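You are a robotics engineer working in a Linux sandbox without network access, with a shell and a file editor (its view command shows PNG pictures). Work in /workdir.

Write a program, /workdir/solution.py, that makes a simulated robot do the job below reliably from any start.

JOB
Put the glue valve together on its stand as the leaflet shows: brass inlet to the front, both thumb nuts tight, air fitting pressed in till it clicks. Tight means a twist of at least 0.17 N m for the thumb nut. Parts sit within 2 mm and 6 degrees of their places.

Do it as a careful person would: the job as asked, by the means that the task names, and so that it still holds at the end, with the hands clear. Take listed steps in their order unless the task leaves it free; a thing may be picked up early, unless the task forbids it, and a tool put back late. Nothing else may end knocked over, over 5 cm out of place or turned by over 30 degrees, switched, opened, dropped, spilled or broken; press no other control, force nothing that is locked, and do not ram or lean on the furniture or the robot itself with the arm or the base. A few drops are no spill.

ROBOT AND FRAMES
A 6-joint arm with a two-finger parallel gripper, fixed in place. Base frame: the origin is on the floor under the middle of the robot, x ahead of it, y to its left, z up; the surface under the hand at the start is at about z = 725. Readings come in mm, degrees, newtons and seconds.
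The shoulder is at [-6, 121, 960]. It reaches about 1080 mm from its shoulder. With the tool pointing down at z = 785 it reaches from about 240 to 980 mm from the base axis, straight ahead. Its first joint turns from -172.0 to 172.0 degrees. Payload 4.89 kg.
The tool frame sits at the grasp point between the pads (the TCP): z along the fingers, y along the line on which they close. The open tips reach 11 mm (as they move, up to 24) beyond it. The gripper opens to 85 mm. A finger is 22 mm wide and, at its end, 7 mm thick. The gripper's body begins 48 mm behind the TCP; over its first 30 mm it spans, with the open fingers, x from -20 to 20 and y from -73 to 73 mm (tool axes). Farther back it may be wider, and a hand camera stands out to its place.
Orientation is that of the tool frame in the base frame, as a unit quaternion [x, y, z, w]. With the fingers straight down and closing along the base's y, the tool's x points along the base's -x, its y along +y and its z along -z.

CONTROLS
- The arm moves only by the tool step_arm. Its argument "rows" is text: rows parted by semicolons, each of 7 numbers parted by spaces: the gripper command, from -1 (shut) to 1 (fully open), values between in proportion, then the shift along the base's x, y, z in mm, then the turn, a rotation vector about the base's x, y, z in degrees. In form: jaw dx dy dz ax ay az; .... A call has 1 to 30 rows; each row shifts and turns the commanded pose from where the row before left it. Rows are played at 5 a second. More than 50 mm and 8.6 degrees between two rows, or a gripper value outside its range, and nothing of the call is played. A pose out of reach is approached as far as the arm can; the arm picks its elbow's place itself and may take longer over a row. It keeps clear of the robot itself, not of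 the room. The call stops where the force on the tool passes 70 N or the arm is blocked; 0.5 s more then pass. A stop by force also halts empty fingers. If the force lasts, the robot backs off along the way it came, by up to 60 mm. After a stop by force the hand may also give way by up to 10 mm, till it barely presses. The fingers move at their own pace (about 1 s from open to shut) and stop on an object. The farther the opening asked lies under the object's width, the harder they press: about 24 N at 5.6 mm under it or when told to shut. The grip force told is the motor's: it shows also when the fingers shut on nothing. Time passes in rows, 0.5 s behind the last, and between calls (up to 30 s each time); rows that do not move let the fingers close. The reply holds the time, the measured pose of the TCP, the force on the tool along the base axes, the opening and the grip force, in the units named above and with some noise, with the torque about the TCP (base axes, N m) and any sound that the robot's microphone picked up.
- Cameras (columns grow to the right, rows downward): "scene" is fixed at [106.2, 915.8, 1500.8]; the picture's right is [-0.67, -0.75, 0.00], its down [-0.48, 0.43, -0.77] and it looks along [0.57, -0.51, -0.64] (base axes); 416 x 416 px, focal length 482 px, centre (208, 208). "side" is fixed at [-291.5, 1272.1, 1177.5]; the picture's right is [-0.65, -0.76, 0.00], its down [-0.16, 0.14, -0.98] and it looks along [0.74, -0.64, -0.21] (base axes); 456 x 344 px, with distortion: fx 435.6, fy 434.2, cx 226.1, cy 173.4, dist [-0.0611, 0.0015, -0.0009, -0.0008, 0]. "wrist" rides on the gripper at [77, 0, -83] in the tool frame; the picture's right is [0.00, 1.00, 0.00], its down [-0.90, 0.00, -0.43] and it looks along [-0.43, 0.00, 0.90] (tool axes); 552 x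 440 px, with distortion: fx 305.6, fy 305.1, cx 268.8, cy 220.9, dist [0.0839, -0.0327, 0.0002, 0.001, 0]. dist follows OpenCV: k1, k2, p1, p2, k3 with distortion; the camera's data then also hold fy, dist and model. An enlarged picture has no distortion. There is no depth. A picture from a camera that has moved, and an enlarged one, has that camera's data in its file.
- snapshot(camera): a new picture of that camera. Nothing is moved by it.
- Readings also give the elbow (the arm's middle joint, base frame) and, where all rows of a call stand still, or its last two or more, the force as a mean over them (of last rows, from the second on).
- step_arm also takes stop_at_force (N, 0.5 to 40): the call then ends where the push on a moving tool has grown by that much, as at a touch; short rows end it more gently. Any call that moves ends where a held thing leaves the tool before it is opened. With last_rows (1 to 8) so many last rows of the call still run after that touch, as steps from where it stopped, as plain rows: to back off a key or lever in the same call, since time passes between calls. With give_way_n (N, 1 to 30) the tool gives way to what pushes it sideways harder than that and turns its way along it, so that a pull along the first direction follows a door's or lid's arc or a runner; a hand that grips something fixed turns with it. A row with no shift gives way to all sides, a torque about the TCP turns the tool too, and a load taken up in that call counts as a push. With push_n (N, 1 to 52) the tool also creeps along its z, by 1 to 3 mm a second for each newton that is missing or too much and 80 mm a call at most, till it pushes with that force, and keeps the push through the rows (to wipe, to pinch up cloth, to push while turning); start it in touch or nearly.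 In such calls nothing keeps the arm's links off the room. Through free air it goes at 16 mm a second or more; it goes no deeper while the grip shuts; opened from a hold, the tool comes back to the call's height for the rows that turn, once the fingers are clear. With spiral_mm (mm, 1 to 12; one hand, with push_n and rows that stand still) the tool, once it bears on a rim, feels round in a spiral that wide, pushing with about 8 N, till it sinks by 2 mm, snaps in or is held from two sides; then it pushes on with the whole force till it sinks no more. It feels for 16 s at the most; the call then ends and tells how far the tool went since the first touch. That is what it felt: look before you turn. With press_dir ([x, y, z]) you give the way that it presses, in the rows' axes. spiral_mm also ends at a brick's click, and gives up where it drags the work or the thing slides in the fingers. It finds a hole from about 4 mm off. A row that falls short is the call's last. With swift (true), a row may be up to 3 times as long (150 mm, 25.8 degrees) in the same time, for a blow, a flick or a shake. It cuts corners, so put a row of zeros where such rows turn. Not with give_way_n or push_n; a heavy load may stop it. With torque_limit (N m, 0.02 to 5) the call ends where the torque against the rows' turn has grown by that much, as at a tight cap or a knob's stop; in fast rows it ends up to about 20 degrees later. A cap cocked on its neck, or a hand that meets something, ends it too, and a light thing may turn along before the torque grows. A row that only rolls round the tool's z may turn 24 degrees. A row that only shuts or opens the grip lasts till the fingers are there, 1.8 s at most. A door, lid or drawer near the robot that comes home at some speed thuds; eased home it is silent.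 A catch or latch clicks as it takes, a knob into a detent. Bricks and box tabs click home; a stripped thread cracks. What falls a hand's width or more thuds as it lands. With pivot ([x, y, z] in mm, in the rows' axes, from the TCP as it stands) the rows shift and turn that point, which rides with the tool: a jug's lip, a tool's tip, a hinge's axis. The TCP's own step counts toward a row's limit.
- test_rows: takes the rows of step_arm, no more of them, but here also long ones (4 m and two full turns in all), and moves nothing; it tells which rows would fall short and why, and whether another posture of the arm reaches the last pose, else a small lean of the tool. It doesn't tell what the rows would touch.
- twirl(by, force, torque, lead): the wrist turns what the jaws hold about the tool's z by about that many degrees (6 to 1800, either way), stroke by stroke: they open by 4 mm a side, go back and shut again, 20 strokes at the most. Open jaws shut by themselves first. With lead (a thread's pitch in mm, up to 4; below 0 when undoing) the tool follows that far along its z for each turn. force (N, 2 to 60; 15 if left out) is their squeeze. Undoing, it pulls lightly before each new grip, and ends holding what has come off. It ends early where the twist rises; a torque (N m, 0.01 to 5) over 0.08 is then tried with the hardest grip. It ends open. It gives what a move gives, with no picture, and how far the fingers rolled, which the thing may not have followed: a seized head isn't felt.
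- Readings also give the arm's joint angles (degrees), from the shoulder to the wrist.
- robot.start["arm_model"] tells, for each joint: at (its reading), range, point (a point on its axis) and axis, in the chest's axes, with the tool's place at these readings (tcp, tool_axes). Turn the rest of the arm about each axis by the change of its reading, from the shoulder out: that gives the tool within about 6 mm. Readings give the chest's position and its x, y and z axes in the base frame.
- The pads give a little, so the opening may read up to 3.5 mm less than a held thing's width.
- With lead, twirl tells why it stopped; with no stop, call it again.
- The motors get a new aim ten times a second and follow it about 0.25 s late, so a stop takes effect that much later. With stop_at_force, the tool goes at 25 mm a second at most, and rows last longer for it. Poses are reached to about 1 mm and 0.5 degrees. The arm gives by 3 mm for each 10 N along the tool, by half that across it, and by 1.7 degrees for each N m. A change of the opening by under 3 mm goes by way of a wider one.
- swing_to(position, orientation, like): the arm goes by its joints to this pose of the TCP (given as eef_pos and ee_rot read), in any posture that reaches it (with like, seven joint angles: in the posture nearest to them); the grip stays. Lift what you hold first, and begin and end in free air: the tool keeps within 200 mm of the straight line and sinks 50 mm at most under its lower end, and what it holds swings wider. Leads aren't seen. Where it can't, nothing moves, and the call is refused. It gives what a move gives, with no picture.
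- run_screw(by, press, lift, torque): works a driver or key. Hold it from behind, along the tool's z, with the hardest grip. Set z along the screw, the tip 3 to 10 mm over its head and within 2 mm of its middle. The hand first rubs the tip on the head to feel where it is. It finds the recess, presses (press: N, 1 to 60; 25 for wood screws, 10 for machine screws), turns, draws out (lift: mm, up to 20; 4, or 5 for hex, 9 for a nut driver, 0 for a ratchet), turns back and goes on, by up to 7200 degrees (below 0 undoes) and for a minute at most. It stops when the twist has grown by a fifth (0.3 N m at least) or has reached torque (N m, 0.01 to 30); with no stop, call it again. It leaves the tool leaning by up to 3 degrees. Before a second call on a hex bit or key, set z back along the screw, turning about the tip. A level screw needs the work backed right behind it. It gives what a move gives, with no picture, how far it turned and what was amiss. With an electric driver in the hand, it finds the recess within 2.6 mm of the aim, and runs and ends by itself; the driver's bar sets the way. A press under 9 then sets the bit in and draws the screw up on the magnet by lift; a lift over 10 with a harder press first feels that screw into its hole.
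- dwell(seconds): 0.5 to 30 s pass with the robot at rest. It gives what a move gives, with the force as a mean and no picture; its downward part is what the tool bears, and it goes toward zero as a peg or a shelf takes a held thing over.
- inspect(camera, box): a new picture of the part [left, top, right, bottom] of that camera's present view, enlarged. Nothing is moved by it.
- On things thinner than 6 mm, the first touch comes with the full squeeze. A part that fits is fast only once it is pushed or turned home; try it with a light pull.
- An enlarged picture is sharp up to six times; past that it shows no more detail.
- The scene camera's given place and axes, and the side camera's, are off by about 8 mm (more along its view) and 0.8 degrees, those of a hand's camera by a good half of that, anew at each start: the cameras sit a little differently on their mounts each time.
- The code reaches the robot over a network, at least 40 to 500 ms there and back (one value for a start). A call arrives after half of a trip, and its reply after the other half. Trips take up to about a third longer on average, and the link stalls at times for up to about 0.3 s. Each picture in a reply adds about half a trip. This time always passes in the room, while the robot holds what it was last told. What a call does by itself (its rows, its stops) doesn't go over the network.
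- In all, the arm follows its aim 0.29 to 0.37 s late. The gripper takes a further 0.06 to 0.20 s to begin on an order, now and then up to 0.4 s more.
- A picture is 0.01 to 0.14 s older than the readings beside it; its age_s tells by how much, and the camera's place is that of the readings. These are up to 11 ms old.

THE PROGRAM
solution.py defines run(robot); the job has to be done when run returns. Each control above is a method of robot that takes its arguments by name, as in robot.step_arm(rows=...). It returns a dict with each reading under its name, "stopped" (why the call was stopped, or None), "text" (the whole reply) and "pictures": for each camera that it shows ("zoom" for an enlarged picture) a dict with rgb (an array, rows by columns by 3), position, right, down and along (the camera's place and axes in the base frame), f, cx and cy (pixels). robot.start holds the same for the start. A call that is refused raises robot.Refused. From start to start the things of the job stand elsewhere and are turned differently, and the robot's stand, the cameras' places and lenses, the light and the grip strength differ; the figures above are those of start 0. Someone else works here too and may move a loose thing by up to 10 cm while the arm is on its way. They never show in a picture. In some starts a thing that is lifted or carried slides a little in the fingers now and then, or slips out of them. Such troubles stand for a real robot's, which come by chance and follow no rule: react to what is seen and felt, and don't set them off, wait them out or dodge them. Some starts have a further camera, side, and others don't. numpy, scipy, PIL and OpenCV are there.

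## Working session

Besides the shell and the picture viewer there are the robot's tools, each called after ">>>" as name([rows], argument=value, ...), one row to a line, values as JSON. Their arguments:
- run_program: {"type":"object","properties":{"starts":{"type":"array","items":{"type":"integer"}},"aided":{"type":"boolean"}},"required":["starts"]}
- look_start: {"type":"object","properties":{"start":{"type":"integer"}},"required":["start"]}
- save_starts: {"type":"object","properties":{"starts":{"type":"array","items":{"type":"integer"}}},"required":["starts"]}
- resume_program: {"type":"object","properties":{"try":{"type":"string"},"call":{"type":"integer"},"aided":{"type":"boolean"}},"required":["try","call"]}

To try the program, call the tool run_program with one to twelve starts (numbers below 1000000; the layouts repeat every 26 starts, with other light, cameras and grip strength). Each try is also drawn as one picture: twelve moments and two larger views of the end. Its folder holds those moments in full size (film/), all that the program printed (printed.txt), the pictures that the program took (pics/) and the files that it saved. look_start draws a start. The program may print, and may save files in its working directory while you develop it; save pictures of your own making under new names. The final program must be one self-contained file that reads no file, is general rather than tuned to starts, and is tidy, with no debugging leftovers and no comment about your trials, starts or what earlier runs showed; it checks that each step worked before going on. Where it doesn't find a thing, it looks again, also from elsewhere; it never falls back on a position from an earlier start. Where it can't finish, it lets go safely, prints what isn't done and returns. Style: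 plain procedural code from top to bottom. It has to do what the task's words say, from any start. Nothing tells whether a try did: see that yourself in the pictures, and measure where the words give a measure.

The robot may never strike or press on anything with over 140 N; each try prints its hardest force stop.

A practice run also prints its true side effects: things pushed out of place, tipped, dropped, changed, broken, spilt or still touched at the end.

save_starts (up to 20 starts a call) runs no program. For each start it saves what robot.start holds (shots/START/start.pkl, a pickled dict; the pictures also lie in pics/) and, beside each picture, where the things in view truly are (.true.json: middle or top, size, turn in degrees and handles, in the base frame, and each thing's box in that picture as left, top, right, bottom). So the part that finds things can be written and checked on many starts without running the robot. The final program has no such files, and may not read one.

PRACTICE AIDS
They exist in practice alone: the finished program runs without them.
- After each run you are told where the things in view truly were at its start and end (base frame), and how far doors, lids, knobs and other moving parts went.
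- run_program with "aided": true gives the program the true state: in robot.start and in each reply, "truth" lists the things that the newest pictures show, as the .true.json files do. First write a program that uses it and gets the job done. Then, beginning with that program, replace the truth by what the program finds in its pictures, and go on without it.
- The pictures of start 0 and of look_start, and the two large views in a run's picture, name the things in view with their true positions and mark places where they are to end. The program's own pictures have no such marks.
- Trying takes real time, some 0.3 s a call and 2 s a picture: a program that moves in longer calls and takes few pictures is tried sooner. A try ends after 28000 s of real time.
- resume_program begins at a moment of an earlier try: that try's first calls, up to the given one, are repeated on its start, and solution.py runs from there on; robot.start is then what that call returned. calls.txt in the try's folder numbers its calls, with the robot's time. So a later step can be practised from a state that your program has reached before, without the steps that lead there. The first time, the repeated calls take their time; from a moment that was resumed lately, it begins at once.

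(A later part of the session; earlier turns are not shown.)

```bash
cd /workdir && cat src/3_arm.py
```

```text
# ---------------------------------------------------------------- the arm's reach and bulk

OPEN, SHUT = 85, 0
LINK_RADII = np.array([45, 58, 58, 66])
HAND_BODY = [box((-20, 20), (-38, 38), (-96, -49)), cylinder(41, (-200, -93)),
             box((-56, -28), (-20, 20), (-122, -77)), box((28, 101), (-17, 17), (-128, -75))]
HAND_BODY_HULL = cage(HAND_BODY, 9)


def measure_arm(start):
    """Take the link lengths from the robot's own model."""
    model = start['arm_model']
    points, axes = np.array(model['point']), np.array(model['axis'])
    arm.shoulder = points[0] + start['chest position']
    arm.upper, arm.fore = (norm(np.cross(points[b] - points[a], axes[1])) for a, b in ((1, 3), (3, 4)))
    arm.offset = (points[5] - points[0]) @ axes[1]
    arm.wrist = abs((points[6] - points[5]) @ axes[5])
    arm.hand = abs((model['tcp'] - points[5]) @ axes[6])


def posture(pose):
    """How the arm would stand at a tool pose, and by how much it could reach farther."""
    ahead = pose[:3, 2]
    wrist = pose[:3, 3] - arm.hand * ahead
    out = wrist - arm.shoulder
    swing = np.arctan2(out[1], out[0]) - np.arcsin(min(arm.offset / norm(out[:2]), 1))
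    side = np.array([-np.sin(swing), np.cos(swing), 0])
    link = unit(np.cross(ahead, side))
    knee = wrist - arm.wrist * link
    forearm_end = knee - arm.offset * side
    roll = np.degrees(np.arctan2(link @ pose[:3, 1], -link @ pose[:3, 0]))
    stretch = norm(forearm_end - arm.shoulder)
    possible = abs(roll) < 167 and abs(ahead @ side) < .85 and stretch > 240 and norm(out[:2]) > 250
    inward = (arm.shoulder - forearm_end) / stretch
    bend = np.arccos(np.clip((arm.fore ** 2 + stretch ** 2 - arm.upper ** 2) / (2 * arm.fore * stretch), -1, 1))
    elbow = forearm_end + arm.fore * (np.cos(bend) * inward + np.sin(bend) * np.cross(side, inward))
    links = np.array([(wrist + 45 * ahead, wrist - 20 * ahead), (wrist, knee - 12 * link),
                      (knee, forearm_end - 5 * side), (forearm_end + 15 * side, (forearm_end + elbow) / 2 + 15 * side)])
    return SimpleNamespace(spare=arm.upper + arm.fore - 2 - stretch if possible else -1,
                           roll=roll, yaw=np.degrees(swing) - roll, links=links)


def fingertip(gap):
    """How far the fingertips reach beyond the TCP at an opening."""
    return np.sqrt(57.15 ** 2 - (gap / 2 - 4.9) ** 2) - 32.6


def fingers(gap):
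    """The fingers' solids and points on them, in the tool frame."""
    gap = round(gap)
    if gap not in arm.fingers:
        tip, face = fingertip(gap), gap / 2
        parts = [((-11, 11), (face, face + 7), (tip - 38, tip)),
                 ((-8, 8), (face, face + 13.5), (tip - 42, tip - 5)),
                 ((-18, 18), (face - 2, face + 32), (tip - 58, tip - 37)),
                 ((-20, 20), (5, 63 + gap / 8), (-95, tip - 56))]
        solids = [box(*part, within=frame(yaw=yaw)) for part in parts for yaw in (0, 180)]
        arm.fingers[gap] = solids, np.r_[cage(solids[:4], 4), cage(solids[4:], 8)]
    return arm.fingers[gap]


def middle_of(name):
    return apply(bench.at[name], SHAPES[name].middle)


def clears_floor(pose, gap, floor):
    return (apply(pose, fingers(gap)[1])[:, 2].min() > floor - 1.5
            and apply(pose, HAND_BODY_HULL)[:, 2].min() > floor + 6)


def clearance(pose, gap, ignore=(), load=False):
    """The room between the arm (and its load) and the things; below 0 if the pose can't be had."""
    stance = posture(pose)
    if stance.spare < 0 or not clears_floor(pose, gap, bench.z):
        return -1
    links = np.linspace(stance.links[:, 0], stance.links[:, 1], 12)
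    underside = (links[..., 2] - LINK_RADII).min()
    solids, points = fingers(gap)
    solids, points = solids + HAND_BODY, apply(pose, np.r_[points, HAND_BODY_HULL])
    if load:
        points = np.r_[points, apply(pose @ arm.grip, SHAPES[arm.held].hull)]
    room, near = min(30, underside - bench.z - 8), [np.zeros((1, 3))]
    for name, place in bench.at.items():
        form, middle = SHAPES[name], middle_of(name)
        if underside < middle[2] + form.radius + 30:
            room = min(room, (distance(form.solids, place, links) - LINK_RADII).min())
        close = norm(points - middle, axis=1) < form.radius + 40
        if name not in ignore and close.any():
            room = min(room, distance(form.solids, place, points[close]).min())
            near.append(apply(place, form.hull))
    near = np.concatenate(near)
    if load:
        room = min(room, distance(SHAPES[arm.held].solids, pose @ arm.grip, near).min())
    return min(room, distance(solids, pose, near).min())


# ---------------------------------------------------------------- moving

def take_readings(reply):
    arm.reply = reply
    arm.pose = frame(reply['eef_pos'])
    arm.pose[:3, :3] = Rotation.from_quat(reply['ee_rot']).as_matrix()
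    arm.gap = reply['finger_gap']
    arm.heard += ' '.join(text for text in reply['text'].splitlines() if text.startswith('heard'))
    return reply


def way(start, goal, step):
    """Poses on the straight way to a goal, with the wrist rolling through its allowed range."""
    ends = []
    for pose in (start, goal):
        tilt = tipping((0, 0, -1), pose[:3, 2])
        yaw = heading(-Rotation.from_rotvec(-tilt, degrees=True).apply(pose[:3, 0]))
        usual = posture(pose).yaw
        ends.append(np.r_[pose[:3, 3], tilt, usual + wrap(yaw - usual)])
    change = ends[1] - ends[0]
    count = int(max(norm(change[:3]) / step, (norm(change[3:6]) + abs(change[6])) / 7.5)) + 1
    return [nudge(stop[:6]) @ frame(yaw=stop[6], pitch=180) for stop in np.linspace(*ends, count + 1)]


def row(shift=(0, 0, 0), turn=(0, 0, 0)):
    return ' '.join(f'{value:.4f}' for value in (2 * arm.asked_gap / OPEN - 1, *shift, *turn))


def play(rows, **options):
    """Play rows; return why they were stopped, if they were."""
    for first in range(0, len(rows), 30):
        reply = take_readings(arm.robot.step_arm(rows=';'.join(rows[first:first + 30]), **options))
        if reply['stopped']:
            return reply['stopped']
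    return None


def note_fall(name):
    """From now on a part, and its like, may lie any way up."""
    bench.fallen |= set(NUTS) if name in NUTS else {name}


def move(goal, step=40, rest=0, **options):
    poses = way(arm.pose, goal, step)
    rows = [row(b[:3, 3] - a[:3, 3], turn_between(a, b)) for a, b in zip(poses, poses[1:])]
    stopped = play(rows + [row()] * rest, **options)
    if arm.held and stopped:
        play([row()])
    if arm.held and arm.gap < max(arm.width - 5.5, .4):
        name, arm.held = arm.held, None
        back = (poses[0] - arm.pose)[:3, 3]
        bench.expected[name] = apply(arm.pose @ arm.grip, SHAPES[name].middle) + unit(back) * min(norm(back), 2 * step)
        note_fall(name)
        raise Setback(f'the {name} left the fingers')
    return stopped


def glide(goal, step=40):
    """Move through free air."""
    for _ in range(2):
        stopped = move(goal, step, rest=1)
        if stopped:
            raise Setback(f'the arm was stopped: {stopped}')
        if norm(goal[:3, 3] - arm.pose[:3, 3]) < 6:
            return
    raise Setback('the arm fell short')


def settle(goal, within=.45):
    """Correct the pose until the readings agree with the goal."""
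    for _ in range(10):
        miss = goal[:3, 3] - arm.pose[:3, 3]
        if norm(miss * (1, 1, .4)) < within and norm(turn_between(arm.pose, goal)) < within:
            return
        glide(goal, 10)
        within += .02


def feel(goal, force, step=2):
    """Go toward a pose until something is felt; return how far above it the tool stayed."""
    move(goal, step, stop_at_force=force)
    return arm.pose[2, 3] - goal[2, 3]


def set_gap(gap):
    if gap != arm.asked_gap:
        arm.asked_gap = gap
        play([row()] * 2)


def routes(start, goal):
    """Lists of corners to a goal, from the straightest to the highest and most roundabout."""
    yield [goal]
    for pull, height in product((0, 70, 180), (90, 130, 170, 220, 280, 340)):
        corners = []
        for pose in (start, goal):
            inward = unit((arm.shoulder - pose[:3, 3]) * (1, 1, 0))
            corners.append(raised(frame(pull * inward) @ pose, max(bench.z + height - pose[2, 3], 0)))
        yield [*corners, goal]
        if pull:
            first, last = (raised(pose, corner[2, 3] - pose[2, 3])
                           for pose, corner in zip((start, goal), corners))
            yield [first, corners[1], goal]
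            yield [corners[0], last, goal]
            yield [first, *corners, last, goal]


def travel(goal):
    """Go to a pose by a way that keeps clear of everything on the bench."""
    def room(pose):
        return clearance(pose, arm.gap, load=bool(arm.held))

    def is_free(pose):
        slack = min(spare + norm(pose[:3, 3] - end[:3, 3]) / 6 for end, spare in ends)
        return room(pose) >= min(slack - 1, margin)

    ends = [(pose, room(pose)) for pose in (arm.pose, goal)]
    for margin, corners in product((14, 4), routes(arm.pose, goal)):
        legs = [(a, b) for a, b in zip([arm.pose, *corners], corners) if not np.allclose(a, b)]
        if all(map(is_free, corners)) and all(is_free(pose) for leg in legs for pose in way(*leg, 18)[1:]):
            for _, corner in legs:
                glide(corner, 20 if arm.held or margin < 10 else 45)
            return
    raise Setback('no free way was found')


# ---------------------------------------------------------------- looking

def photograph(point=None, radius=0):
    """An enlarged picture round a point, or of all that lies above the fingers."""
    play([row()])
    lens = camera.lens
    size = np.array(lens['rgb'].shape[1::-1])
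    if point is None:
        low, high = size * (.17, 0), size * (.8, .6)
    else:
        local = apply(inv(arm.pose @ camera.mount), point)
        centre = local[:2] / local[2] * lens['f'] + (lens['cx'], lens['cy'])
        half = np.clip(radius / local[2] * lens['f'], 37, size[1] / 2) * size / size[1]
        centre = np.clip(centre, half, size - half)
        low, high = centre - half, centre + half
    zoom = arm.robot.inspect(camera='wrist', box=[int(edge) for edge in (*low, *high)])['pictures']['zoom']
    return mounted(SimpleNamespace(
        rgb=cv2.GaussianBlur(np.asarray(zoom['rgb'], np.float32), (0, 0), .7), tool=arm.pose,
        f=zoom['f'], centre=np.array([zoom['cx'], zoom['cy']]) - .5,
        unexplained=np.ones(zoom['rgb'].shape[:2], np.float32),
        blinds=[] if point is None else [(fingers(arm.gap)[0][:6], arm.pose)]))


def viewing_pose(point, range_, yaw, tilt, aside=12):
    """The tool pose that shows a point at a range, so many degrees off the fingers' direction."""
    sight = range_ * frame(pitch=-aside)[:3, 2]
    return frame(point, yaw, 180 - tilt) @ frame(-camera.mount[:3, 3] - sight)


def go_and_view(point, ignore=(), apart_from=(), range_=210):
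    """Bring the camera over a point, as steeply as it can be and away from earlier views."""
    outward = heading(point - arm.shoulder)
    options = []
    for yaw, tilt, extra in product(range(-165, 166, 15), range(-36, 49, 12), (0, 70)):
        pose = viewing_pose(point, range_ + extra, outward + yaw, tilt)
        sight = unit(apply(pose, camera.mount[:3, 3]) - point)
        stance = posture(pose)
        if stance.spare > 6 and pose[2, 3] > bench.z + 70:
            cost = lean(sight) + extra / 7 + abs(stance.yaw - posture(arm.pose).yaw) / 15 + abs(yaw) / 30
            cost += sum(3 * max(0, 24 - norm(tipping(sight, eye - point))) for eye in apart_from)
            ray = point + np.arange(15, range_, 8)[:, None] * sight
            cost += sum(6 * max(0, 8 - distance(SHAPES[name].solids, place, ray).min())
                        for name, place in bench.at.items() if name not in ignore)
            options.append((cost, pose))
    for _, pose in sorted(options, key=lambda option: option[0]):
        if clearance(pose, arm.gap) > 15:
            travel(pose)
            return
    raise Setback('no place to look from was found')


def explained(picture, sought):
    """The picture with the edges of the known things marked, so that searches pass them over."""
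    picture = aimed(picture, picture.pose)
    picture.blinds, picture.unexplained = [], picture.unexplained.copy()
    for name in set(bench.at) - {LEAFLET, *sought}:
        edges = visible_edges(picture, SHAPES[name], bench.at[name])
        ends = edges[:, :1] + edges[:, 1:] * [[-.5], [.5]] * SHAPES[name].spacing
        cv2.polylines(picture.unexplained, project(picture, ends).astype(np.int32), False, 0, 5)
    return picture


def find_leaflet(pictures):
    """The leaflet's foot is the longest straight border of a large bright patch near the stand."""
    stand = bench.at[STAND][:2, 3]
    border = []
    for picture in pictures:
        on_bench = colours(picture.rgb)['bench']
        _, labels, stats, _ = cv2.connectedComponentsWithStats((~on_bench).astype(np.uint8))
        large = (stats[labels, 4] > 6000) & ~on_bench
        rows, columns = np.nonzero(large & (cv2.dilate(on_bench.astype(np.uint8), np.ones((3, 3))) > 0))
        border.append(unproject(picture, np.c_[columns, rows], bench.z)[:, :2] - stand)
    border = np.unique(np.rint(np.concatenate(border) / 2), axis=0) * 2
    border = border[norm(border, axis=1) < 390]
    best = 0, None
    for yaw in range(-180, 180):
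        depth, along = (border @ frame(yaw=yaw)[:2, :2]).T
        filled = np.histogram2d(depth, along, (np.arange(60, 330, 3), np.arange(-400, 401, 10)))[0] > 0
        filled = (filled[1:] | filled[:-1]).astype(np.float32)
        lengths = cv2.GaussianBlur(cv2.blur(filled, (43, 1), borderType=cv2.BORDER_CONSTANT), (3, 3), 0)
        _, share, _, (column, band) = cv2.minMaxLoc(lengths)
        if share > best[0]:
            best = share, frame((*stand, bench.z), yaw) @ frame((63 + 3 * band, 10 * column - 395, 0))
    if best[0] > .45:
        bench.at[LEAFLET] = best[1]


def is_possible(name, pose):
    """Tell whether a part at a pose stays out of the bench and of the things that stay put."""
    form = SHAPES[name]
    points = apply(pose, np.r_[form.hull, (form.hull + form.middle) / 2])
    rooms = [points[:, 2].min() - bench.z]
    if name in PINS and lean(pose[:3, 2]) < 15:  # its point may stand in a hole
        points = points[points[:, 2] > pose[2, 3] + entry_height(name)]
    rooms += [distance(SHAPES[other].solids, bench.at[other], points).min()
              for other in (STAND, HOLDER, *bench.done) if other in bench.at and other != name]
    return min(rooms) > -3


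def note_sightings(pictures, names):
    """Enter the named things where the pictures show them best; return those that were seen."""
    kinds = {NUTS[0] if name in NUTS else name for name in names}
    found = [sighting for picture in pictures for sighting in sightings(explained(picture, names), kinds)]
    taken = [name for name in bench.at if name not in names and name in PLACES]
    for score, kind, pose in sorted(found, key=lambda seen: -seen[0] - (seen[1] in (CHAMBER, STAND)) / 2):
        spot = apply(pose, SHAPES[kind].middle)
        vacant = [name for name in (NUTS if kind in NUTS else [kind]) if name in names and name not in taken]
        crowded = any(norm(middle_of(name) - spot) < 22 for name in taken)
        if score > .5 and vacant and not crowded and is_possible(kind, pose):
            name = min(vacant, key=lambda name: norm(middle_of(name) - spot) if name in bench.at else 30)
            bench.at[name] = pose
            taken.append(name)
    return [name for name in names if name in taken]


def overhead(radius, bearings):
    """Pictures from high over the bench, along an arc round the shoulder."""
    pictures = []
    for bearing in bearings:
        tilt = np.interp(radius, (430, 560, 680, 780), (-10, 0, 0, 5))
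        above = frame((*arm.shoulder[:2], bench.z + 395), bearing)
        pose = above @ frame((radius, 0, 0), pitch=180 - tilt) @ frame(-camera.mount[:3, 3])
        if clearance(pose, arm.gap) > 10:
            travel(pose)
            pictures.append(photograph())
    return pictures


def survey(shift=0):
    """Pictures of all the bench round the stand."""
    middle = heading(bench.at[STAND][:3, 3] - arm.shoulder) + shift
    arcs = ((680, (25, 0, -25)), (430, (-40, -4, 32)), (560, (38, 10, -18, -46)), (780, (-40, -22, -4, 14, 32)))
    return [picture for radius, bearings in arcs for picture in overhead(radius, middle + np.array(bearings))]


def find_stand():
    pictures = []
    for radius, bearing in product((680, 780, 500), (0, 20, 40, 60, -20, -40, -60)):
        for picture in overhead(radius, [bearing]):
            pictures.append(picture)
            learn_bench_colour(pictures)
            if note_sightings([picture], [STAND]):
                return
    raise Setback('the stand was not found')


def calibrate():
    """View the stand from many sides, and fit its pose and the camera's true mount together."""
    form, pictures, poses = SHAPES[STAND], [], []
    front = heading(bench.at[STAND][:, 0])
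    views = ((330, 0, 0, 14), (200, 0, 35, 14), (230, -55, 25, 14), (200, -90, 0, 18), (250, -140, -20, 10),
             (200, 0, 0, 18), (230, 55, 25, 10), (200, 90, 0, 18), (250, 140, -20, 14))
    for range_, yaw, tilt, aside in views:
        target = apply(bench.at[STAND], (0, 0, 45))
        pose = viewing_pose(target, range_ + 20, front + yaw, tilt, aside)
        if clearance(pose, OPEN) > 15:
            travel(pose)
            picture = photograph(target, 80)
            turns = [bench.at[STAND] @ frame(yaw=yaw) for yaw in (-2, 0, 2)]
            score, pose = refine([picture], form, search(picture, form, turns, 22, 1.2)[1], (9, 9, 9, 1, 1, 3))
            if score > .45:
                pictures.append(picture)
                poses.append(pose)
    if len(pictures) < 5:
        raise Setback('the stand was not seen well enough')

    def assume(values):
        camera.mount, bench.at[STAND] = mount @ nudge(values[:6]), first @ nudge(values[6:])
        pictures[:] = map(mounted, pictures)

    def misses(values):
        assume(values)
        return np.concatenate([values * (.03, .03, .03, .3, .3, .3, 0, 0, 0, 9, 9, 0)] + [
            ((project(picture, apply(bench.at[STAND], points)) - pixels) * across).sum(1) * weight
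            for picture, (points, pixels, across, weight) in zip(pictures, matches)])

    mount, first, values = camera.mount, frame(bench.at[STAND][:3, 3], front), np.zeros(12)
    for _ in range(2):
        matches = []
        for picture, pose in zip(pictures, poses):
            edges = visible_edges(picture, form, pose)
            matches.append((apply(inv(pose), edges[:, 0]), *match_edges(picture, edges, .8)))
        values = least_squares(misses, values, loss='soft_l1', f_scale=.15).x
        assume(values)
        poses = [bench.at[STAND]] * len(pictures)
    if np.median(abs(misses(values))) > .3:
        raise Setback('the views of the stand do not agree')
    bench.z = bench.at[STAND][2, 3]


def find_everything():
    find_stand()
    pictures = survey()
    learn_bench_colour(pictures)
    note_sightings(pictures, [STAND, HOLDER])
    find_leaflet(pictures)
    calibrate()
    pictures = [mounted(picture) for picture in pictures]
    find_leaflet(pictures)
    if note_sightings(pictures, [HOLDER]) or note_sightings(survey(7), [HOLDER]):
        ends = [bench.at[HOLDER] @ frame(yaw=yaw) @ IN_HOLDER for yaw in (0, 180)]
        votes = [sum(right_colour(picture, SHAPES[FITTING], end) for picture in pictures) for end in ends]
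        bench.at[FITTING] = ends[np.argmax(votes)]
    note_sightings(pictures, [*PLATES, NEEDLE, *NUTS])
    return True


def close_up(name, point, radius):
    """A picture of a part that knows what else may hide some of it."""
    picture = photograph(point, radius)
    picture.blinds += [(SHAPES[other].solids, place) for other, place in bench.at.items()
                       if other not in (name, LEAFLET) and norm(middle_of(other) - point) < 130]
    return picture


def about_middle(name, pose, turns):
    """The pose turned about the part's middle by each of the rotation vectors."""
    pivot = frame(apply(pose, SHAPES[name].middle))
    return [pivot @ nudge(np.r_[0, 0, 0, turn]) @ inv(pivot) @ pose for turn in turns]


def measure(name):
    """Look at a part from two sides where it was last seen; tell whether it is still there."""
    form, pose, pictures = SHAPES[name], bench.at.pop(name), []
    for _ in range(2):
        point = apply(pose, form.middle)
        go_and_view(point, [], [picture.eye for picture in pictures])
        picture = close_up(name, point, form.radius + 20)
        if not pictures:
            turns = about_middle(name, pose, [(0, 0, yaw) for yaw in range(-12, 13, 4)])
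            starts = [search(picture, form, turns, 14, .7)[1]]
            if name in NUTS and name in bench.fallen:  # it looks much the same upside down
                starts += [starts[0] @ frame((0, 0, height), roll=180) for height in (16, 21)]
        pictures.append(picture)
        level_score, level = refine(pictures, form, starts[0], ON_BENCH)
        score, pose = max((refine(pictures, form, start, ANYHOW, reaches=WIDE) for start in starts),
                          key=lambda fit: fit[0])
        if score < level_score + .04 or abs(apply(pose, form.hull) - apply(level, form.hull))[:, 2].max() < 3.5:
            pose = level
        if max(score, level_score) < .45 or not right_colour(picture, form, pose):
            return False
    if is_possible(name, pose):
        bench.at[name] = face_up(name, pose)
    return name in bench.at


def last_look(name):
    """From where the hand is, see by how much a part lies off its measured place."""
    form, pose = SHAPES[name], bench.at[name]
    picture = close_up(name, middle_of(name), form.radius + 12)
    if len(visible_edges(picture, form, pose)) < GLIMPSE:
        return frame()
    score, seen = refine([picture], form, pose, ON_BENCH)
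    shift = apply(seen, form.middle) - middle_of(name)
    if score < .4 or norm(shift) > 3:
        raise Setback(f'the {name} has moved')
    return frame(shift)


def look_around(spot):
    """Note the parts that lie on the bench round a spot; return those that were seen."""
    spot = np.r_[spot[:2], bench.z + 10]
    names = [name for name in PLACES if name != arm.held
             and (name not in bench.at or middle_of(name)[2] < bench.z + 30)]
    go_and_view(spot, bench.at, range_=330)
    return note_sightings([photograph(spot, 150)], names)


def slide(picture, name, poses, reach, cell):
    """Search across the picture for a part, which keeps turning the same side to the camera."""
    form = SHAPES[name]
    score, pose = search(picture, form, poses, reach, cell, picture.pose @ frame(pitch=180))
    before, after = (apply(place, form.middle) - picture.eye for place in (poses[0], pose))
    return score, about_middle(name, pose, [tipping(before, after)])[0]


def likely_poses(picture, name, spot):
    """The poses of a part, turned any way, that best match the edges no known thing accounts for."""
    form, picture = SHAPES[name], explained(picture, [name])
    sides = [frame(pitch=pitch) @ frame(yaw=yaw) for pitch in range(0, 91 if form.repeats else 181, 15)
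             for yaw in np.arange(0, form.repeats or 1, 18 / (np.sin(np.radians(pitch)) + .01))]
    facing = nudge(np.r_[spot, tipping((0, 0, 1), picture.eye - spot)])
    found = []
    for side in sides:
        poses = [facing @ frame(yaw=spin) @ side @ frame(-form.middle) for spin in range(0, 360, 6)]
        score, pose = slide(picture, name, poses, 90, form.radius / 22)
        if score > .2 and right_colour(picture, form, pose):
            found.append((score, pose))
    return [refine([picture], form, pose, ANYHOW, reaches=WIDE)[1]
            for _, pose in sorted(found, key=lambda fit: -fit[0])[:8]]


def find_tumbled(name, spot):
    """Seek a part that lies any way round a spot, also against or on other things."""
    form, pictures, fits = SHAPES[name], [], []
    for _ in range(3):
        go_and_view(spot, bench.at, [picture.eye for picture in pictures], 270)
        pictures.append(close_up(name, spot, 110))
        pictures[-1].likely = likely_poses(pictures[-1], name, spot)
    for first, second in permutations(pictures, 2):
        for pose in first.likely:
            sight = apply(pose, form.middle) - first.eye
            cross_sight = apply(slide(second, name, [pose], 30, 1)[1], form.middle) - second.eye
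            stretch = np.linalg.lstsq(np.c_[sight, -cross_sight], second.eye - first.eye, rcond=None)[0][0]
            score, pose = refine(pictures, form, frame((stretch - 1) * sight) @ pose, ANYHOW, reaches=WIDE)
            if score > .45 and is_possible(name, pose):
                fits.append((score, pose))
    for _, pose in sorted(fits, key=lambda fit: -fit[0])[:2]:
        bench.at[name] = pose
        if measure(name):
            return True
    return False


def locate(name):
    """Find a part anew: where it was, else round about there, else anywhere on the bench."""
    set_gap(OPEN)
    if name in bench.at:
        bench.expected[name] = middle_of(name)
        if measure(name):
            return
    spot = bench.expected.get(name, middle_of(STAND))
    if name in look_around(spot) and measure(name):
        return
    note_fall(name)
    spots = [np.r_[spot[:2], bench.z + 20], *apply(bench.at[STAND], [(0, 0, z) for z in (20, 115, 70)]),
             *(middle_of(other) + (0, 0, 15) for other in set(bench.at) - {STAND, LEAFLET, *bench.done})]
    spots.sort(key=lambda at: round(norm((at - spot)[:2])))
    for shift, batch in ((7, spots[:4]), (-20, spots[4:7]), (25, spots[7:])):
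        if any(find_tumbled(name, spot) for spot in batch):
            return
        if note_sightings(survey(shift), [name]) and measure(name):
            return
    raise DeadEnd(f'the {name} was not found')
```

```bash
cd /workdir && cat src/4_job.py; cat src/debug.py; cat lg.sh; cat dev/ed.py
```

```text
# ---------------------------------------------------------------- gripping

TILTS = (0, -12, 12, -24, 24, -30, 30, -35, 35, -40, 40, -45, 45, -54, 54)


def upright_frame(solid, pose):
    """A solid's frame with its axes renamed so that z points up, and its half sizes in it."""
    whole = pose @ solid.pose
    axes = whole[:3, :3].copy()
    if solid.round and abs(axes[2, 2]) < .7:
        side = unit(np.cross((0, 0, 1), axes[:, 2]))
        whole[:3, :3] = np.c_[axes[:, 2], side, np.cross(axes[:, 2], side)]
        return whole, solid.half[[2, 0, 1]]
    order = (abs(axes[2]).argmax() + np.arange(1, 4)) % 3
    flip = np.sign(axes[2, order[2]])
    whole[:3, :3] = axes[:, order] * (1, flip, flip)
    return whole, solid.half[order]


def finger_places(length):
    """Tilts of the hand, each with where along a side of this length the pad's lowest corner goes."""
    shifts = (0, -21, 21, -30, 30) if length > 70 else (0, -8, 8) if length > 30 else (0, -5.5, 5.5)
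    places = list(product(TILTS, shifts))
    if length < 30:
        places += [(tilt, np.sign(tilt) * (length / 2 - 1.5 - 22 * np.cos(np.radians(tilt))))
                   for tilt in TILTS if abs(tilt) > 30]
    return places


def handles(name, pose):
    """The solids by which a part can be held, each with the fingers' headings and a cost."""
    form = SHAPES[name]
    if name in PLATES:
        return [(form.solids[0], range(0, 360, 90), 0)]
    standing = abs(pose[2, 2]) >= .7
    across = range(0, 360, 15 if standing else 180)
    found = [(form.solids[1 if name == FITTING and pose[2, 2] >= .7 else 0], across, 0)]
    if name == NEEDLE:
        found.append((form.solids[1], across, 15))
    if not standing:
        found.append((cylinder(form.solids[0].half[0], (0, 2 * form.middle[2])), (90, 270), 20))
    return found


def grasps(name, pose):
    """All ways to grip a part, the plainest first. With a direct one it can go straight in."""
    found = []
    for solid, yaws, awkwardness in handles(name, pose):
        level, half = upright_frame(solid, pose)
        standing = solid.round and abs(pose[2, 2]) >= .7
        lowest = apply(inv(level) @ pose, SHAPES[name].hull)[:, 2].min() + 1.5
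        for yaw in yaws:
            length, width = 2 * half[[1, 0] if yaw % 180 == 90 else [0, 1]]
            rolling = solid.round and not standing and yaw % 180 == 0
            slews = (0,) if standing else (0, -15, 15, -30, 30) if rolling else (0, -11, 11, -22, 22)
            for slew, (tilt, shift), less in product(slews, finger_places(length), (0, 2.5, 5)):
                roll, skew = (slew, 0) if rolling else (0, slew)
                slant = 11 * np.sin(np.radians(tilt))
                height = max(lowest + abs(slant), half[2] - (17 if solid.round and not standing else 13)) + less
                base = level @ frame(yaw=yaw, roll=roll)
                tips = base @ frame((shift + slant, 0, height))
                hand = frame(pitch=180 - tilt) @ frame((0, 0, -fingertip(width)))
                tool = tips @ frame(yaw=skew) @ hand
                way_in = -pose[:3, 2] @ tool[:3, :3]
                if name == NEEDLE and not standing:
                    direct = abs(lean(way_in) - 45) < 1 and way_in[0] > 0 and not awkwardness
                else:
                    direct = lean(way_in) < 1 and width < 40 and abs(shift) < (1 if standing else 25) and not skew
                cost = abs(tilt) / 4 + abs(roll) / 2 + 2 * abs(skew) + abs(shift) / 2 + 3 * less + awkwardness
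                cost += sum(40 for failed in arm.failures
                            if norm((failed - tool)[:, 3]) < 15 and norm(turn_between(failed, tool)) < 20)
                found.append(SimpleNamespace(pose=tool, up=base[:3, 2], width=width,
                                             square=tips @ hand, direct=direct, cost=cost + 50 * (not direct)))
    return sorted(found, key=lambda grasp: grasp.cost)


def next_rest(name, grip, width):
    """The readiest way in which a part can be laid down with a grip, and its quarter turns from ready."""
    repeats = SHAPES[name].repeats
    spins = range(0, 360, repeats) if repeats else [-heading(inv(grip)[:, 2])]
    ways = [(0, frame(roll=180))] * (name in PLATES) + list(enumerate(ways_to_lie(name)))[:1 if name == NEEDLE else 3]
    for (turns, tipped), spin in product(ways, spins):
        rest = on_floor(name, tipped @ frame(yaw=spin), np.zeros(3))
        tool = rest @ inv(grip)
        if lean(-tool[:3, 2]) < 58 and clears_floor(tool, width, .5):
            return turns, rest
    return 3, None


def entry_height(name):
    """How far above its place a part first meets the rods or its hole."""
    return {NEEDLE: 36, FITTING: 9}.get(name, ROD_TOP - PLACES[name][2])


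def best_place(name, grip, width):
    """Of the alike poses of a part in the valve, the one that leaves the hand most room."""
    best = 0, None
    for spin in range(0, 360, SHAPES[name].repeats or 15):
        place = bench.at[STAND] @ frame(PLACES[name], spin)
        tool = place @ inv(grip)
        entry = raised(tool, entry_height(name) + 12)
        stance = posture(entry)
        if stance.spare > 3 and abs(stance.roll) < 160:
            room = min(clearance(entry, width + 6, [name]),
                       clearance(raised(tool, 14 * (name == NEEDLE)), width + 6, [name, *PLATES]))
            merit = min(room, 6) + min(stance.spare, 40) / 20 + 2 - abs(stance.roll) / 90
            if room > .5 and merit > best[0]:
                best = merit, place
    return best[1]


def pads_bear(name, grip, width):
    """Tell whether the pads cover the part where it has that width."""
    x, y, z = apply(grip, SHAPES[name].hull).T
    between = y[(abs(x) < 9.7) & (z < fingertip(width) - 1)]
    return len(between) > 0 and np.ptp(between) > width - 2.5


def approach(name, pose, grasp, gap):
    """The pose from which the hand can come and to which it can take the part, if there is one."""
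    for direction in (grasp.up, -grasp.pose[:3, 2]):
        shifts = [frame(length * direction) for length in (45, 33, 22, 11)]
        if all(clearance(shift @ grasp.pose, gap, [name]) > .6 and is_possible(name, shift @ pose)
               for shift in shifts):
            return shifts[0] @ grasp.pose
    return None


def best_grasp(name, pose, direct_only=False):
    """The grasp that is plainest, has most room and brings the part nearest to being ready."""
    hull, best = apply(pose, SHAPES[name].hull), (np.inf, None)
    for grasp in grasps(name, pose):
        if grasp.cost >= best[0] or direct_only and not grasp.direct:
            continue
        stance, grip = posture(grasp.pose), inv(grasp.square) @ pose
        room_shut = clearance(grasp.pose, grasp.width, [name]) if pads_bear(name, grip, grasp.width) else 0
        if room_shut < .6:
            continue
        detour = 60 * next_rest(name, grip, grasp.width)[0]
        for spread in (16, 7):
            gap = min(grasp.width + spread, OPEN)
            cost = (grasp.cost + detour * (not grasp.direct) + (16 - spread) / 2
                    + abs(stance.roll) / 40 + max(0, 15 - stance.spare))
            if cost >= best[0] or distance(fingers(gap)[0], grasp.pose, hull).min() < 1.5:
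                continue
            room = min(clearance(grasp.pose, gap, [name]), room_shut)
            cost += 3 * max(0, 9 - room)
            above = approach(name, pose, grasp, gap) if room > .6 and cost < best[0] else None
            if above is None:
                continue
            if grasp.direct and best_place(name, grip, grasp.width) is None:
                grasp.direct, grasp.cost, cost = False, grasp.cost + 50, cost + 50 + detour
            if cost < best[0] and (grasp.direct or not direct_only):
                grasp.gap, grasp.above, best = gap, above, (cost, grasp)
    return best[1]


def is_over_stand(point):
    return norm((point - bench.at[STAND][:3, 3])[:2]) < 70 and point[2] > bench.z + 35


def rise():
    """Go straight up till the hand and its load are clear of the bench and of the rods."""
    points = fingers(arm.gap)[1]
    if arm.held:
        points = np.r_[points, apply(arm.grip, SHAPES[arm.held].hull)]
    lowest = apply(arm.pose, points)[:, 2].min()
    missing = bench.z + (ROD_TOP + 12 if is_over_stand(arm.pose[:3, 3]) else 38) - lowest
    if missing > 3:
        move(raised(arm.pose, missing), 10)


def pick_up(name):
    """Grip a part and lift it. A direct grip has two chances to put it in, any other none."""
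    grasp = best_grasp(name, bench.at[name])
    if grasp is None:
        raise Setback(f'the {name} cannot be gripped where it lies')
    arm.failures.append(grasp.pose)
    set_gap(grasp.gap)
    travel(grasp.above)
    shift = last_look(name)
    settle(shift @ grasp.above, .8)
    if feel(shift @ grasp.pose, 5, 4) > 3:
        glide(grasp.above, 10)
        look_around(middle_of(name))
        raise Setback(f'the fingers met something on their way to the {name}')
    if arm.reply['stopped']:
        move(raised(arm.pose, 1))
    set_gap(SHUT)
    if not max(grasp.width - 4.5, 1) < arm.gap < grasp.width + (3 if grasp.direct else 9):
        raise Setback(f'the fingers did not close on the {name}')
    arm.failures.pop()
    arm.held, arm.width, arm.chances = name, grasp.width, 2 * grasp.direct
    arm.grip = inv(arm.pose) @ shift @ grasp.pose @ inv(grasp.square) @ bench.at.pop(name)
    if not is_over_stand((arm.pose @ arm.grip)[:3, 3]):
        glide(shift @ grasp.above, 8)
    rise()


def let_go(spread=7):
    """Open the fingers a little and draw them up off the part."""
    name, arm.held = arm.held, None
    bench.at[name] = face_up(name, arm.pose @ arm.grip)
    set_gap(min(arm.width + spread, OPEN))
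    move(raised(arm.pose, 45), 10)
    rise()


def room_on_bench(spots):
    """How far each spot on the bench is from the nearest thing, seen from above."""
    shadows = [apply(place, SHAPES[name].hull)[:, :2] for name, place in bench.at.items()]
    shadows += [(shadow + shadow.mean(0)) / 2 for shadow in shadows]
    return KDTree(np.concatenate(shadows)).query(spots[..., :2])[0]


def carry(goal, climb):
    """Take the held part to a goal, low over free bench for as long as can be, lest it slip."""
    name, form = arm.held, SHAPES[arm.held]
    start, end = (apply(pose @ arm.grip, form.middle)[:2] for pose in (arm.pose, goal))

    def cost(first, last):
        rooms = room_on_bench(np.linspace(first, last, 20))
        return norm(last - first, axis=-1) * (1 + np.clip(form.radius + 15 - rooms, 0, 25).mean(0) / 5)

    def low(spot):
        return on_floor(name, goal @ arm.grip, np.r_[spot, bench.z + 38]) @ inv(arm.grip)

    ring = circle(0, 1, .3)[:, 0, :2]
    feet = end + (np.r_[105 * ring, 140 * ring] if climb else np.zeros((1, 2)))
    bends = (start + end) / 2 + np.array(list(product(range(-200, 201, 40), repeat=2)))
    costs = cost(start, bends)[:, None] + cost(bends[:, None], feet) + 2 * cost(feet, end)
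    free = [clearance(low(foot), arm.gap, load=True) > 12 for foot in feet]
    for index in np.where(free, costs, np.inf).argsort(axis=None)[:40 * any(free)]:
        bend, foot = low(bends[index // len(feet)]), low(feet[index % len(feet)])
        if clearance(bend, arm.gap, load=True) > 12:
            for corner in (bend, foot, raised(foot, goal[2, 3] - foot[2, 3]))[:3 if climb else 1]:
                travel(corner)
            break
    travel(goal)


def free_spots():
    """Free spots on the bench within easy reach, the handiest first."""
    middle = heading(bench.at[STAND][:3, 3] - arm.shoulder)
    spots = np.array([apply(frame((*arm.shoulder[:2], bench.z), middle + bearing), (radius, 0, 0))
                      for bearing in range(-40, 31, 4) for radius in range(480, 780, 40)])
    rooms = room_on_bench(spots)
    costs = norm(spots - arm.pose[:3, 3], axis=1) + 8 * np.maximum(100 - rooms, 0)
    for failed in arm.failures:
        costs += 400 * (norm(spots - failed[:3, 3], axis=1) < 110)
    return spots[[index for index in costs.argsort() if rooms[index] > 60]]


def possible_rests(name, tipped):
    """Poses on the bench at which the hand can let go of the held part, the handiest first."""
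    for spot in free_spots():
        rests = [on_floor(name, frame(yaw=yaw) @ tipped, spot) for yaw in range(0, 360, 30)]
        for rest in sorted(rests, key=lambda rest: norm(turn_between(arm.pose @ arm.grip, rest))):
            low, high = (raised(rest @ inv(arm.grip), height) for height in (1, 45))
            if posture(high).spare > 15 and all(clearance(tool, arm.width + 8) > 20 for tool in (low, high)):
                yield rest


def best_rest(name):
    """Where and how to lay the held part down so that it can be gripped better."""
    turns, tipped = next_rest(name, arm.grip, arm.width)
    rests = list(islice(possible_rests(name, arm.pose @ arm.grip if tipped is None else tipped), 20))
    if not rests:
        raise Setback(f'no free spot was found for the {name}')
    for rest in rests:
        lying = face_up(name, rest)
        grasp = best_grasp(name, lying, direct_only=not turns)
        if grasp and posture(grasp.pose).spare > 20:
            if grasp.direct or next_rest(name, inv(grasp.square) @ lying, grasp.width)[0] < turns:
                return rest
    return rests[0]


def lay_down():
    name, rest = arm.held, best_rest(arm.held)
    arm.failures.append(rest)
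    carry(raised(rest @ inv(arm.grip), 38), climb=False)
    measure_in_hand()
    glide(raised(rest @ inv(arm.grip), 26), 10)
    if feel(raised(rest @ inv(arm.grip), -4), 3) > 12:
        raise Setback(f'something lies where the {name} was to be laid')
    arm.failures.pop()
    let_go(12)
    bench.at[name] = face_up(name, rest)


def measure_in_hand():
    """See how the part sits in the fingers; tell whether it was seen."""
    name, form = arm.held, SHAPES[arm.held]
    pose = arm.pose @ arm.grip
    picture = close_up(name, apply(pose, form.middle), form.radius + 10)
    turns = about_middle(name, pose, [arm.pose[:3, 1] * angle for angle in (0, -6, 6, -14, 14, -24, 24)])
    starts = [pose] + [slide(picture, name, [turn], 12, .5)[1] for turn in turns]
    scores, poses = zip(*(refine([picture], form, start, (5, 1, 5, .5, 5, .5), arm.pose) for start in starts))
    best = np.argmax(scores - .006 * np.arange(len(scores)))
    if scores[best] > .35:
        arm.grip = inv(arm.pose) @ poses[best]
    return scores[best] > .35


# ---------------------------------------------------------------- assembling

def bring_to_entry(name):
    """Carry the held part to just over its rods or hole; return the tool pose that seats it."""
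    place = best_place(name, arm.grip, arm.width)
    if place is None:
        raise Setback(f'the {name} cannot be put in with this grip')
    over = raised(place, ROD_TOP + (22 if name == FITTING else 14) - PLACES[name][2]) @ inv(arm.grip)
    if norm((over - arm.pose)[:2, 3]) > 160:
        carry(over, climb=True)
    else:
        travel(over)
    if not measure_in_hand():
        raise Setback(f'the {name} is not seen in the fingers')
    settle(raised(place, entry_height(name) + 3) @ inv(arm.grip))
    return place @ inv(arm.grip)


def lower(goal, slack, force, step):
    """Lower the held part to within slack of a goal; where it catches, feel round for the way in."""
    if arm.pose[2, 3] > goal[2, 3] + slack and feel(goal, force, step) > slack:
        play([row()], push_n=force, spiral_mm=2.5, press_dir=[0, 0, -1])
        if arm.pose[2, 3] > goal[2, 3] + slack:
            raise Setback(f'the {arm.held} did not slide into its place')


def put_plate(name):
    seated = bring_to_entry(name)
    lower(raised(seated, entry_height(name) - 8), 2, 5, 1)
    lower(raised(seated, -3), 12, 8, 3)
    let_go()


def put_needle(name):
    seated = bring_to_entry(name)
    lower(raised(seated, entry_height(name) - 8), 2, 4, 1)
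    lower(raised(seated, 6), 8, 4, 2)
    let_go()


def put_nut(name):
    """Set a nut on its rod, start its thread with a third of a turn, and run it down."""
    seated = bring_to_entry(name)
    lower(raised(seated, 2), 6.3, 4, 1)
    pivot = (arm.pose @ arm.grip - arm.pose)[:3, 3].tolist()
    play([row((0, 0, -1.5))] + [row((0, 0, -.02), (0, 0, -7))] * 17, pivot=pivot, torque_limit=.15)
    arm.held = None
    bench.at[name] = arm.pose @ arm.grip
    tighten(name)


def tighten(name):
    """Twirl a nut till the wrist feels it tight, then once more with the hardest grip."""
    height = max(bench.at[name][2, 3] - bench.z, PLACES[name][2]) + 6 + fingertip(25)
    point = apply(bench.at[STAND], (*PLACES[name][:2], height))
    set_gap(37)
    if norm(arm.pose[:3, 3] - point) > 15:
        travel(frame(point + (0, 0, 35), heading(bench.at[STAND][:, 0]), 180))
    settle(frame(point, heading(-arm.pose[:, 0]), 180), .6)
    for _ in range(5):
        stopped = take_readings(arm.robot.twirl(by=1800, force=15, torque=TIGHT + .015, lead=1))['stopped']
        if stopped:
            break
    if 'twist' not in (stopped or ''):
        raise Setback(f'the {name} did not become tight')
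    take_readings(arm.robot.twirl(by=90, force=60, torque=TIGHT + .1, lead=1))
    move(raised(arm.pose, 45), 10)


def put_fitting(name):
    """Press the fitting in till it clicks, and listen that it does not pop out again."""
    seated = bring_to_entry(name)
    arm.heard = ''
    lower(raised(seated, 3), 2.5, 4, 1)
    feel(raised(seated, -8), 8, 1)
    if 'snap' not in arm.heard:
        raise Setback(f'the {name} did not click')
    let_go()
    if 'pop' in arm.heard.split('snap')[-1]:
        raise Setback(f'the {name} came out again')


def is_in_place(name):
    """Look at the valve, and tell whether a part sits in its place."""
    form, place = SHAPES[name], bench.at[STAND] @ frame(PLACES[name])
    point = apply(place, form.middle)
    set_gap(OPEN)
    for yaw in (20, -20):
        travel(viewing_pose(point, 240, heading(place[:, 0]) + yaw, 20))
        picture = close_up(name, point, form.radius + 10)
        score, pose = refine([picture], form, place, (.5, .5, 5, 1, 1, 1))
        if score > .55 and norm(apply(pose, form.middle) - point) < 1.9:
            bench.at[name] = place
            return True
    return False


def advance(name):
    """Take a part one stage on from where it is; tell whether it has reached its place."""
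    if not arm.held:
        if arm.asked_gap == SHUT:
            set_gap(min(arm.gap + 8, OPEN))
        rise()
        last_seen = middle_of(name) if name in bench.at else bench.expected.get(name, arm.shoulder)
        if name in (*PLATES, NEEDLE) and is_over_stand(last_seen) and is_in_place(name):
            return True
        locate(name)
        if name in NUTS and norm(bench.at[name][:3, 3] - apply(bench.at[STAND], PLACES[name])) < 5:
            tighten(name)
            return is_in_place(name)
        pick_up(name)
    rise()
    if not arm.chances:
        lay_down()
        return False
    arm.chances -= 1
    put = put_plate if name in PLATES else put_nut if name in NUTS else put_needle if name == NEEDLE else put_fitting
    put(name)
    if not is_in_place(name):
        raise Setback(f'the {name} is not seen in its place')
    return True


def keep_trying(tries, step, *arguments):
    """Repeat a step till it reports success; tell whether it did."""
    for _ in range(tries):
        try:
            if step(*arguments):
                return True
        except (Setback, arm.robot.Refused) as setback:
            print(f'Setback: {setback}.')
            if isinstance(setback, DeadEnd):
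                break
    return False


def is_still_tight(name):
    rise()
    tighten(name)
    return is_in_place(name)


def assemble():
    for name in list(PLACES)[len(bench.done):]:
        if name == FITTING and not keep_trying(2, is_still_tight, NUTS[0]):
            bench.done.remove(NUTS[0])
        if not keep_trying(14, advance, name):
            return
        bench.done.append(name)


def put_down():
    if arm.held:
        rise()
        lay_down()
    return True


def withdraw():
    """Take the hand clear of the work. What it still holds is set down right below."""
    if arm.held:
        feel(raised(arm.pose, bench.z - arm.pose[2, 3]), 4)
        let_go()
    set_gap(min(arm.gap + 8, OPEN))
    rise()
    move(raised(arm.pose, 40))
    return True


def prepare(robot):
    start = robot.start
    arm.robot, arm.held, arm.asked_gap = robot, None, OPEN
    arm.fingers, arm.heard, arm.failures = {}, '', []
    take_readings(start)
    measure_arm(start)
    lens = camera.lens = start['pictures']['wrist']
    axes = Rotation.from_matrix(np.c_[lens['right'], lens['down'], lens['along']])
    camera.mount = inv(arm.pose) @ nudge(np.r_[lens['position'], axes.as_rotvec(degrees=True)])
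    bench.z, bench.at, bench.expected, bench.done, bench.fallen = 725, {}, {}, [], set()
    move(raised(arm.pose, max(bench.z + 330 - arm.pose[2, 3], 0)))


def run(robot):
    prepare(robot)
    if keep_trying(3, find_everything):
        assemble()
        keep_trying(3, put_down)
        keep_trying(2, withdraw)
    left = [name for name in PLACES if name not in bench.done]
    print(f'Not done: {", ".join(left)}.' if left else 'The valve is put together.')


# ======== development hooks
import pickle as _pk, time as _tm, traceback as _tb
from PIL import Image as _Im
_log = open('log.txt', 'w'); _ims = []; _last = []; _n = [0]; _truth = {}
def _p(*a):
    print(*a, file=_log); _log.flush()
def _fp(T):
    e = Rotation.from_matrix(T[:3, :3]).as_euler('ZXY', degrees=True)
    if abs(e[1]) > 90: e = [e[0] + 180, 180 - e[1], e[2] + 180]
    return '[%.1f %.1f %.1f | z%.1f x%.1f y%.1f]' % (*T[:3, 3], *e)
def _fmt(v):
    if isinstance(v, np.ndarray): return _fp(v) if v.shape == (4, 4) else str(v.round(1))
    if isinstance(v, (tuple, list)): return '(' + ','.join(_fmt(x) for x in v[:9]) + ')'
    if isinstance(v, SimpleNamespace):
        if hasattr(v, 'direct'): return f'grasp{_fp(v.pose)} w{v.width} gap{getattr(v,"gap",0)} direct={v.direct} cost{v.cost:.0f} spare{posture(v.pose).spare:.0f}'
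        return '.'
    if isinstance(v, (float, np.floating)): return '%.2f' % v
    return str(v)
def _overlay(pic, form, pose, txt, size=330):
    im = np.clip(pic.rgb * 1.3, 0, 255).astype(np.uint8)
    mid = apply(pose, form.middle); c = project(pic, mid); h = (form.radius + 8) * pic.f / norm(pic.eye - mid); k = size / 2 / h
    M = np.array([[k, 0, size / 2 - k * c[0]], [0, k, size / 2 - k * c[1]]])
    im = cv2.warpAffine(im, M, (size, size), flags=cv2.INTER_AREA)
    for u in project(pic, visible_edges(pic, form, pose)[:, 0]):
        v = M @ [*u, 1]; cv2.circle(im, (int(v[0] * 16), int(v[1] * 16)), 9, (255, 0, 0), -1, cv2.LINE_AA, 4)
    cv2.putText(im, txt, (2, 12), 0, .42, (255, 255, 0))
    _Im.fromarray(im).save('o%03d.jpg' % len(_ims), quality=88); _ims.append(0)
def _small(q): return SimpleNamespace(**{**vars(q), 'rgb': q.rgb.astype(np.float16), 'unexplained': None})
class _Spy:
    def __init__(s, r): s.r = r; s.start = r.start; s.Refused = r.Refused
    def __getattr__(s, n):
        def f(**k):
            if _tm.process_time() > 700 or _n[0] > 1600: raise RuntimeError('dev guard')
            r = getattr(s.r, n)(**k); _n[0] += 1
            for t in r.get('truth') or []: _truth[t['name']] = t
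            if 'eef_pos' in r:
                o = {a: b for a, b in k.items() if a != 'rows'}
                rows = np.array([x.split() for x in k['rows'].split(';')], float) if 'rows' in k else np.zeros((1, 7))
                extra = ' | '.join(l[:330] for l in r['text'].split('\n') if l.split(':')[0] not in ('t','eef_pos','ee_rot','contact_force','ft_torque','finger_gap','gripper_force','elbow','chest position','chest axes','joint angles',"joints allow a turn about the tool's z of"))
                _p(f"      #{_n[0]} {n[:5]} {len(rows)}x d{rows[:, 1:4].sum(0).round(1)} {o or ''} -> {r['eef_pos']} F{r['contact_force']} T{r['ft_torque']} gap{r['finger_gap']} g{r['gripper_force']} {('STOP ' + r['stopped'] * (n == 'twirl')) if r['stopped'] else ''} {extra}".replace("the force on the tool changed by as much as was asked; the commanded pose now lies on the row's line, as far along as the tool got", 'force'))
            return r
        return f
def _wrap(name, enter=False):
    f = globals().get(name)
    if f is None: return
    def g(*a, **k):
        if enter: _p(f'> {name} {_fmt(a)} #{_n[0]} cpu{_tm.process_time():.0f}')
        if name in ('advance',): _pk.dump((_n[0], {k: v for k, v in vars(arm).items() if k != 'robot'}, vars(camera), {k: v for k, v in vars(bench).items() if k != 'pictures'}), open(f'state{_n[0]}.pkl', 'wb'))
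        g0 = getattr(arm, 'grip', None)
        try: r = f(*a, **k)
        except Setback as e:
            if not hasattr(e, 'told'): e.told = 1; _p(f'!! {name}: {e} #{_n[0]}')
            raise
        if name == 'refine':
            if a[0][-1].blinds and _tb.extract_stack()[-2].name not in ('<genexpr>', 'measure_in_hand', 'sightings', 'calibrate', 'find_tumbled'):
                nm = [n for n in SHAPES if SHAPES[n] is a[1]]; nm = nm[0] if nm else '?'
                _p(f'    refine o{len(_ims)} #{_n[0]} {nm} {len(a[0])} {_fmt(r)} moved {norm((r[1]-a[2])[:3,3]):.1f}'); _overlay(a[0][-1], a[1], r[1], f'{len(_ims)} #{_n[0]} {nm} {r[0]:.2f}')
        elif name == 'calibrate': _p('  calib', _fp(camera.mount), _fp(bench.at[STAND]))
        elif name == 'measure_in_hand': _p(f'  in hand o{len(_ims)}', _fp(arm.grip), 'was', _fp(g0), _fmt(sc := agreement(_last[-1], SHAPES[arm.held], arm.pose @ arm.grip))); _overlay(_last[-1], SHAPES[arm.held], arm.pose @ arm.grip, f'{len(_ims)} #{_n[0]} hand {sc:.2f}')
        elif name == 'close_up':
            _last.append(r); del _last[:-3]
        elif name == 'likely_poses':
            if all(hasattr(q, 'likely') for q in _last[:2]) and len(_last) == 3: _pk.dump((a[1], a[2], [_small(q) for q in _last], dict(vars(camera)), dict(vars(bench)), dict(_truth)), open(f'tumble{_n[0]}.pkl', 'wb')); _last[:] = _last[:0]
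        elif name == 'note_sightings':
            _p('  sightings', len(a[0]), a[1][:2], '->', r)
            if len(a[1]) != 2 and a[1] != [HOLDER] and a[1] != [STAND]: _pk.dump((a[1], [_small(q) for q in a[0]], dict(vars(camera)), dict(vars(bench)), dict(_truth)), open(f'sight{_n[0]}.pkl', 'wb'))
        elif name == 'find_everything':
            for n in bench.at: _p('  ', n, _fp(bench.at[n]), middle_of(n).round(1))
            _p('  MISSING', set(SHAPES) - set(bench.at))
        elif not enter and 'direct_only' not in k: _p(f'  {name} {_fmt(a[:1])} = {_fmt(r)}')
        return r
    globals()[name] = g
for _f in ('refine', 'calibrate', 'measure_in_hand', 'best_grasp', 'note_sightings', 'measure', 'find_everything', 'is_in_place', 'last_look', 'close_up', 'likely_poses', 'find_tumbled'): _wrap(_f)
for _f in ('advance', 'withdraw', 'pick_up', 'lay_down', 'put_plate', 'put_needle', 'put_nut', 'put_fitting', 'survey', 'recover', 'tighten', 'press_fitting', 'drag_nearer', 'stand_in_holder'): _wrap(_f, True)
_run = run
def _restore(robot, path):
    n, a, c, b = _pk.load(open(path, 'rb')); vars(arm).update(a); vars(camera).update(c); vars(bench).update(b); _n[0] = n
    vars(arm).setdefault('failures', []); vars(bench).setdefault('fallen', set())
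    arm.robot = robot; take_readings(robot.start)
def run(robot):
    try: globals().get('_trial', _run)(_Spy(robot))
    except Exception: _p(_tb.format_exc()); print(_tb.format_exc()[-100:])
    _p('end cpu', _tm.process_time())
_said = {}
def print(*a, **k):
    import builtins
    _said[str(a)] = _said.get(str(a), 0) + 1 if not k else 0
    if k or _said[str(a)] < 3: builtins.print(*a, **k)
#!/bin/bash
# lg.sh RUN 'from-pattern' [n]
sed -n "/$2/,\$p" /workdir/runs/$1/log.txt | grep -v '^  File\|^    [~a-z( ]*[~^]' | sed 's/mean force/mf/; s/step_ //; s/stop_at_force/saf/; s/, /,/g; s/  */ /g' | cut -c1-${W:-230} | head -${3:-60}
import re,glob
def _find(test):
    hits=[f for f in sorted(glob.glob('/workdir/src/*.py')) if test(open(f).read())]
    assert hits, 'not found'
    return hits[0]
def sub(old,new):
    try: f=_find(lambda s: old in s)
    except AssertionError: print('MISSING:',old[:70]); return
    s=open(f).read(); assert s.count(old)==1,(s.count(old),old); open(f,'w').write(s.replace(old,new))
def fn(name,new):
    f=_find(lambda s: f'\ndef {name}(' in s); s=open(f).read()
    a=s.index(f'\ndef {name}(')+1; m=re.search(r'\n\n\n',s[a:]); b=a+m.start()+1 if m else len(s)
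    new=new.strip('\n')+'\n'
    if new=='\n': new=''; b+=2
    open(f,'w').write(s[:a]+new+s[b:])
```

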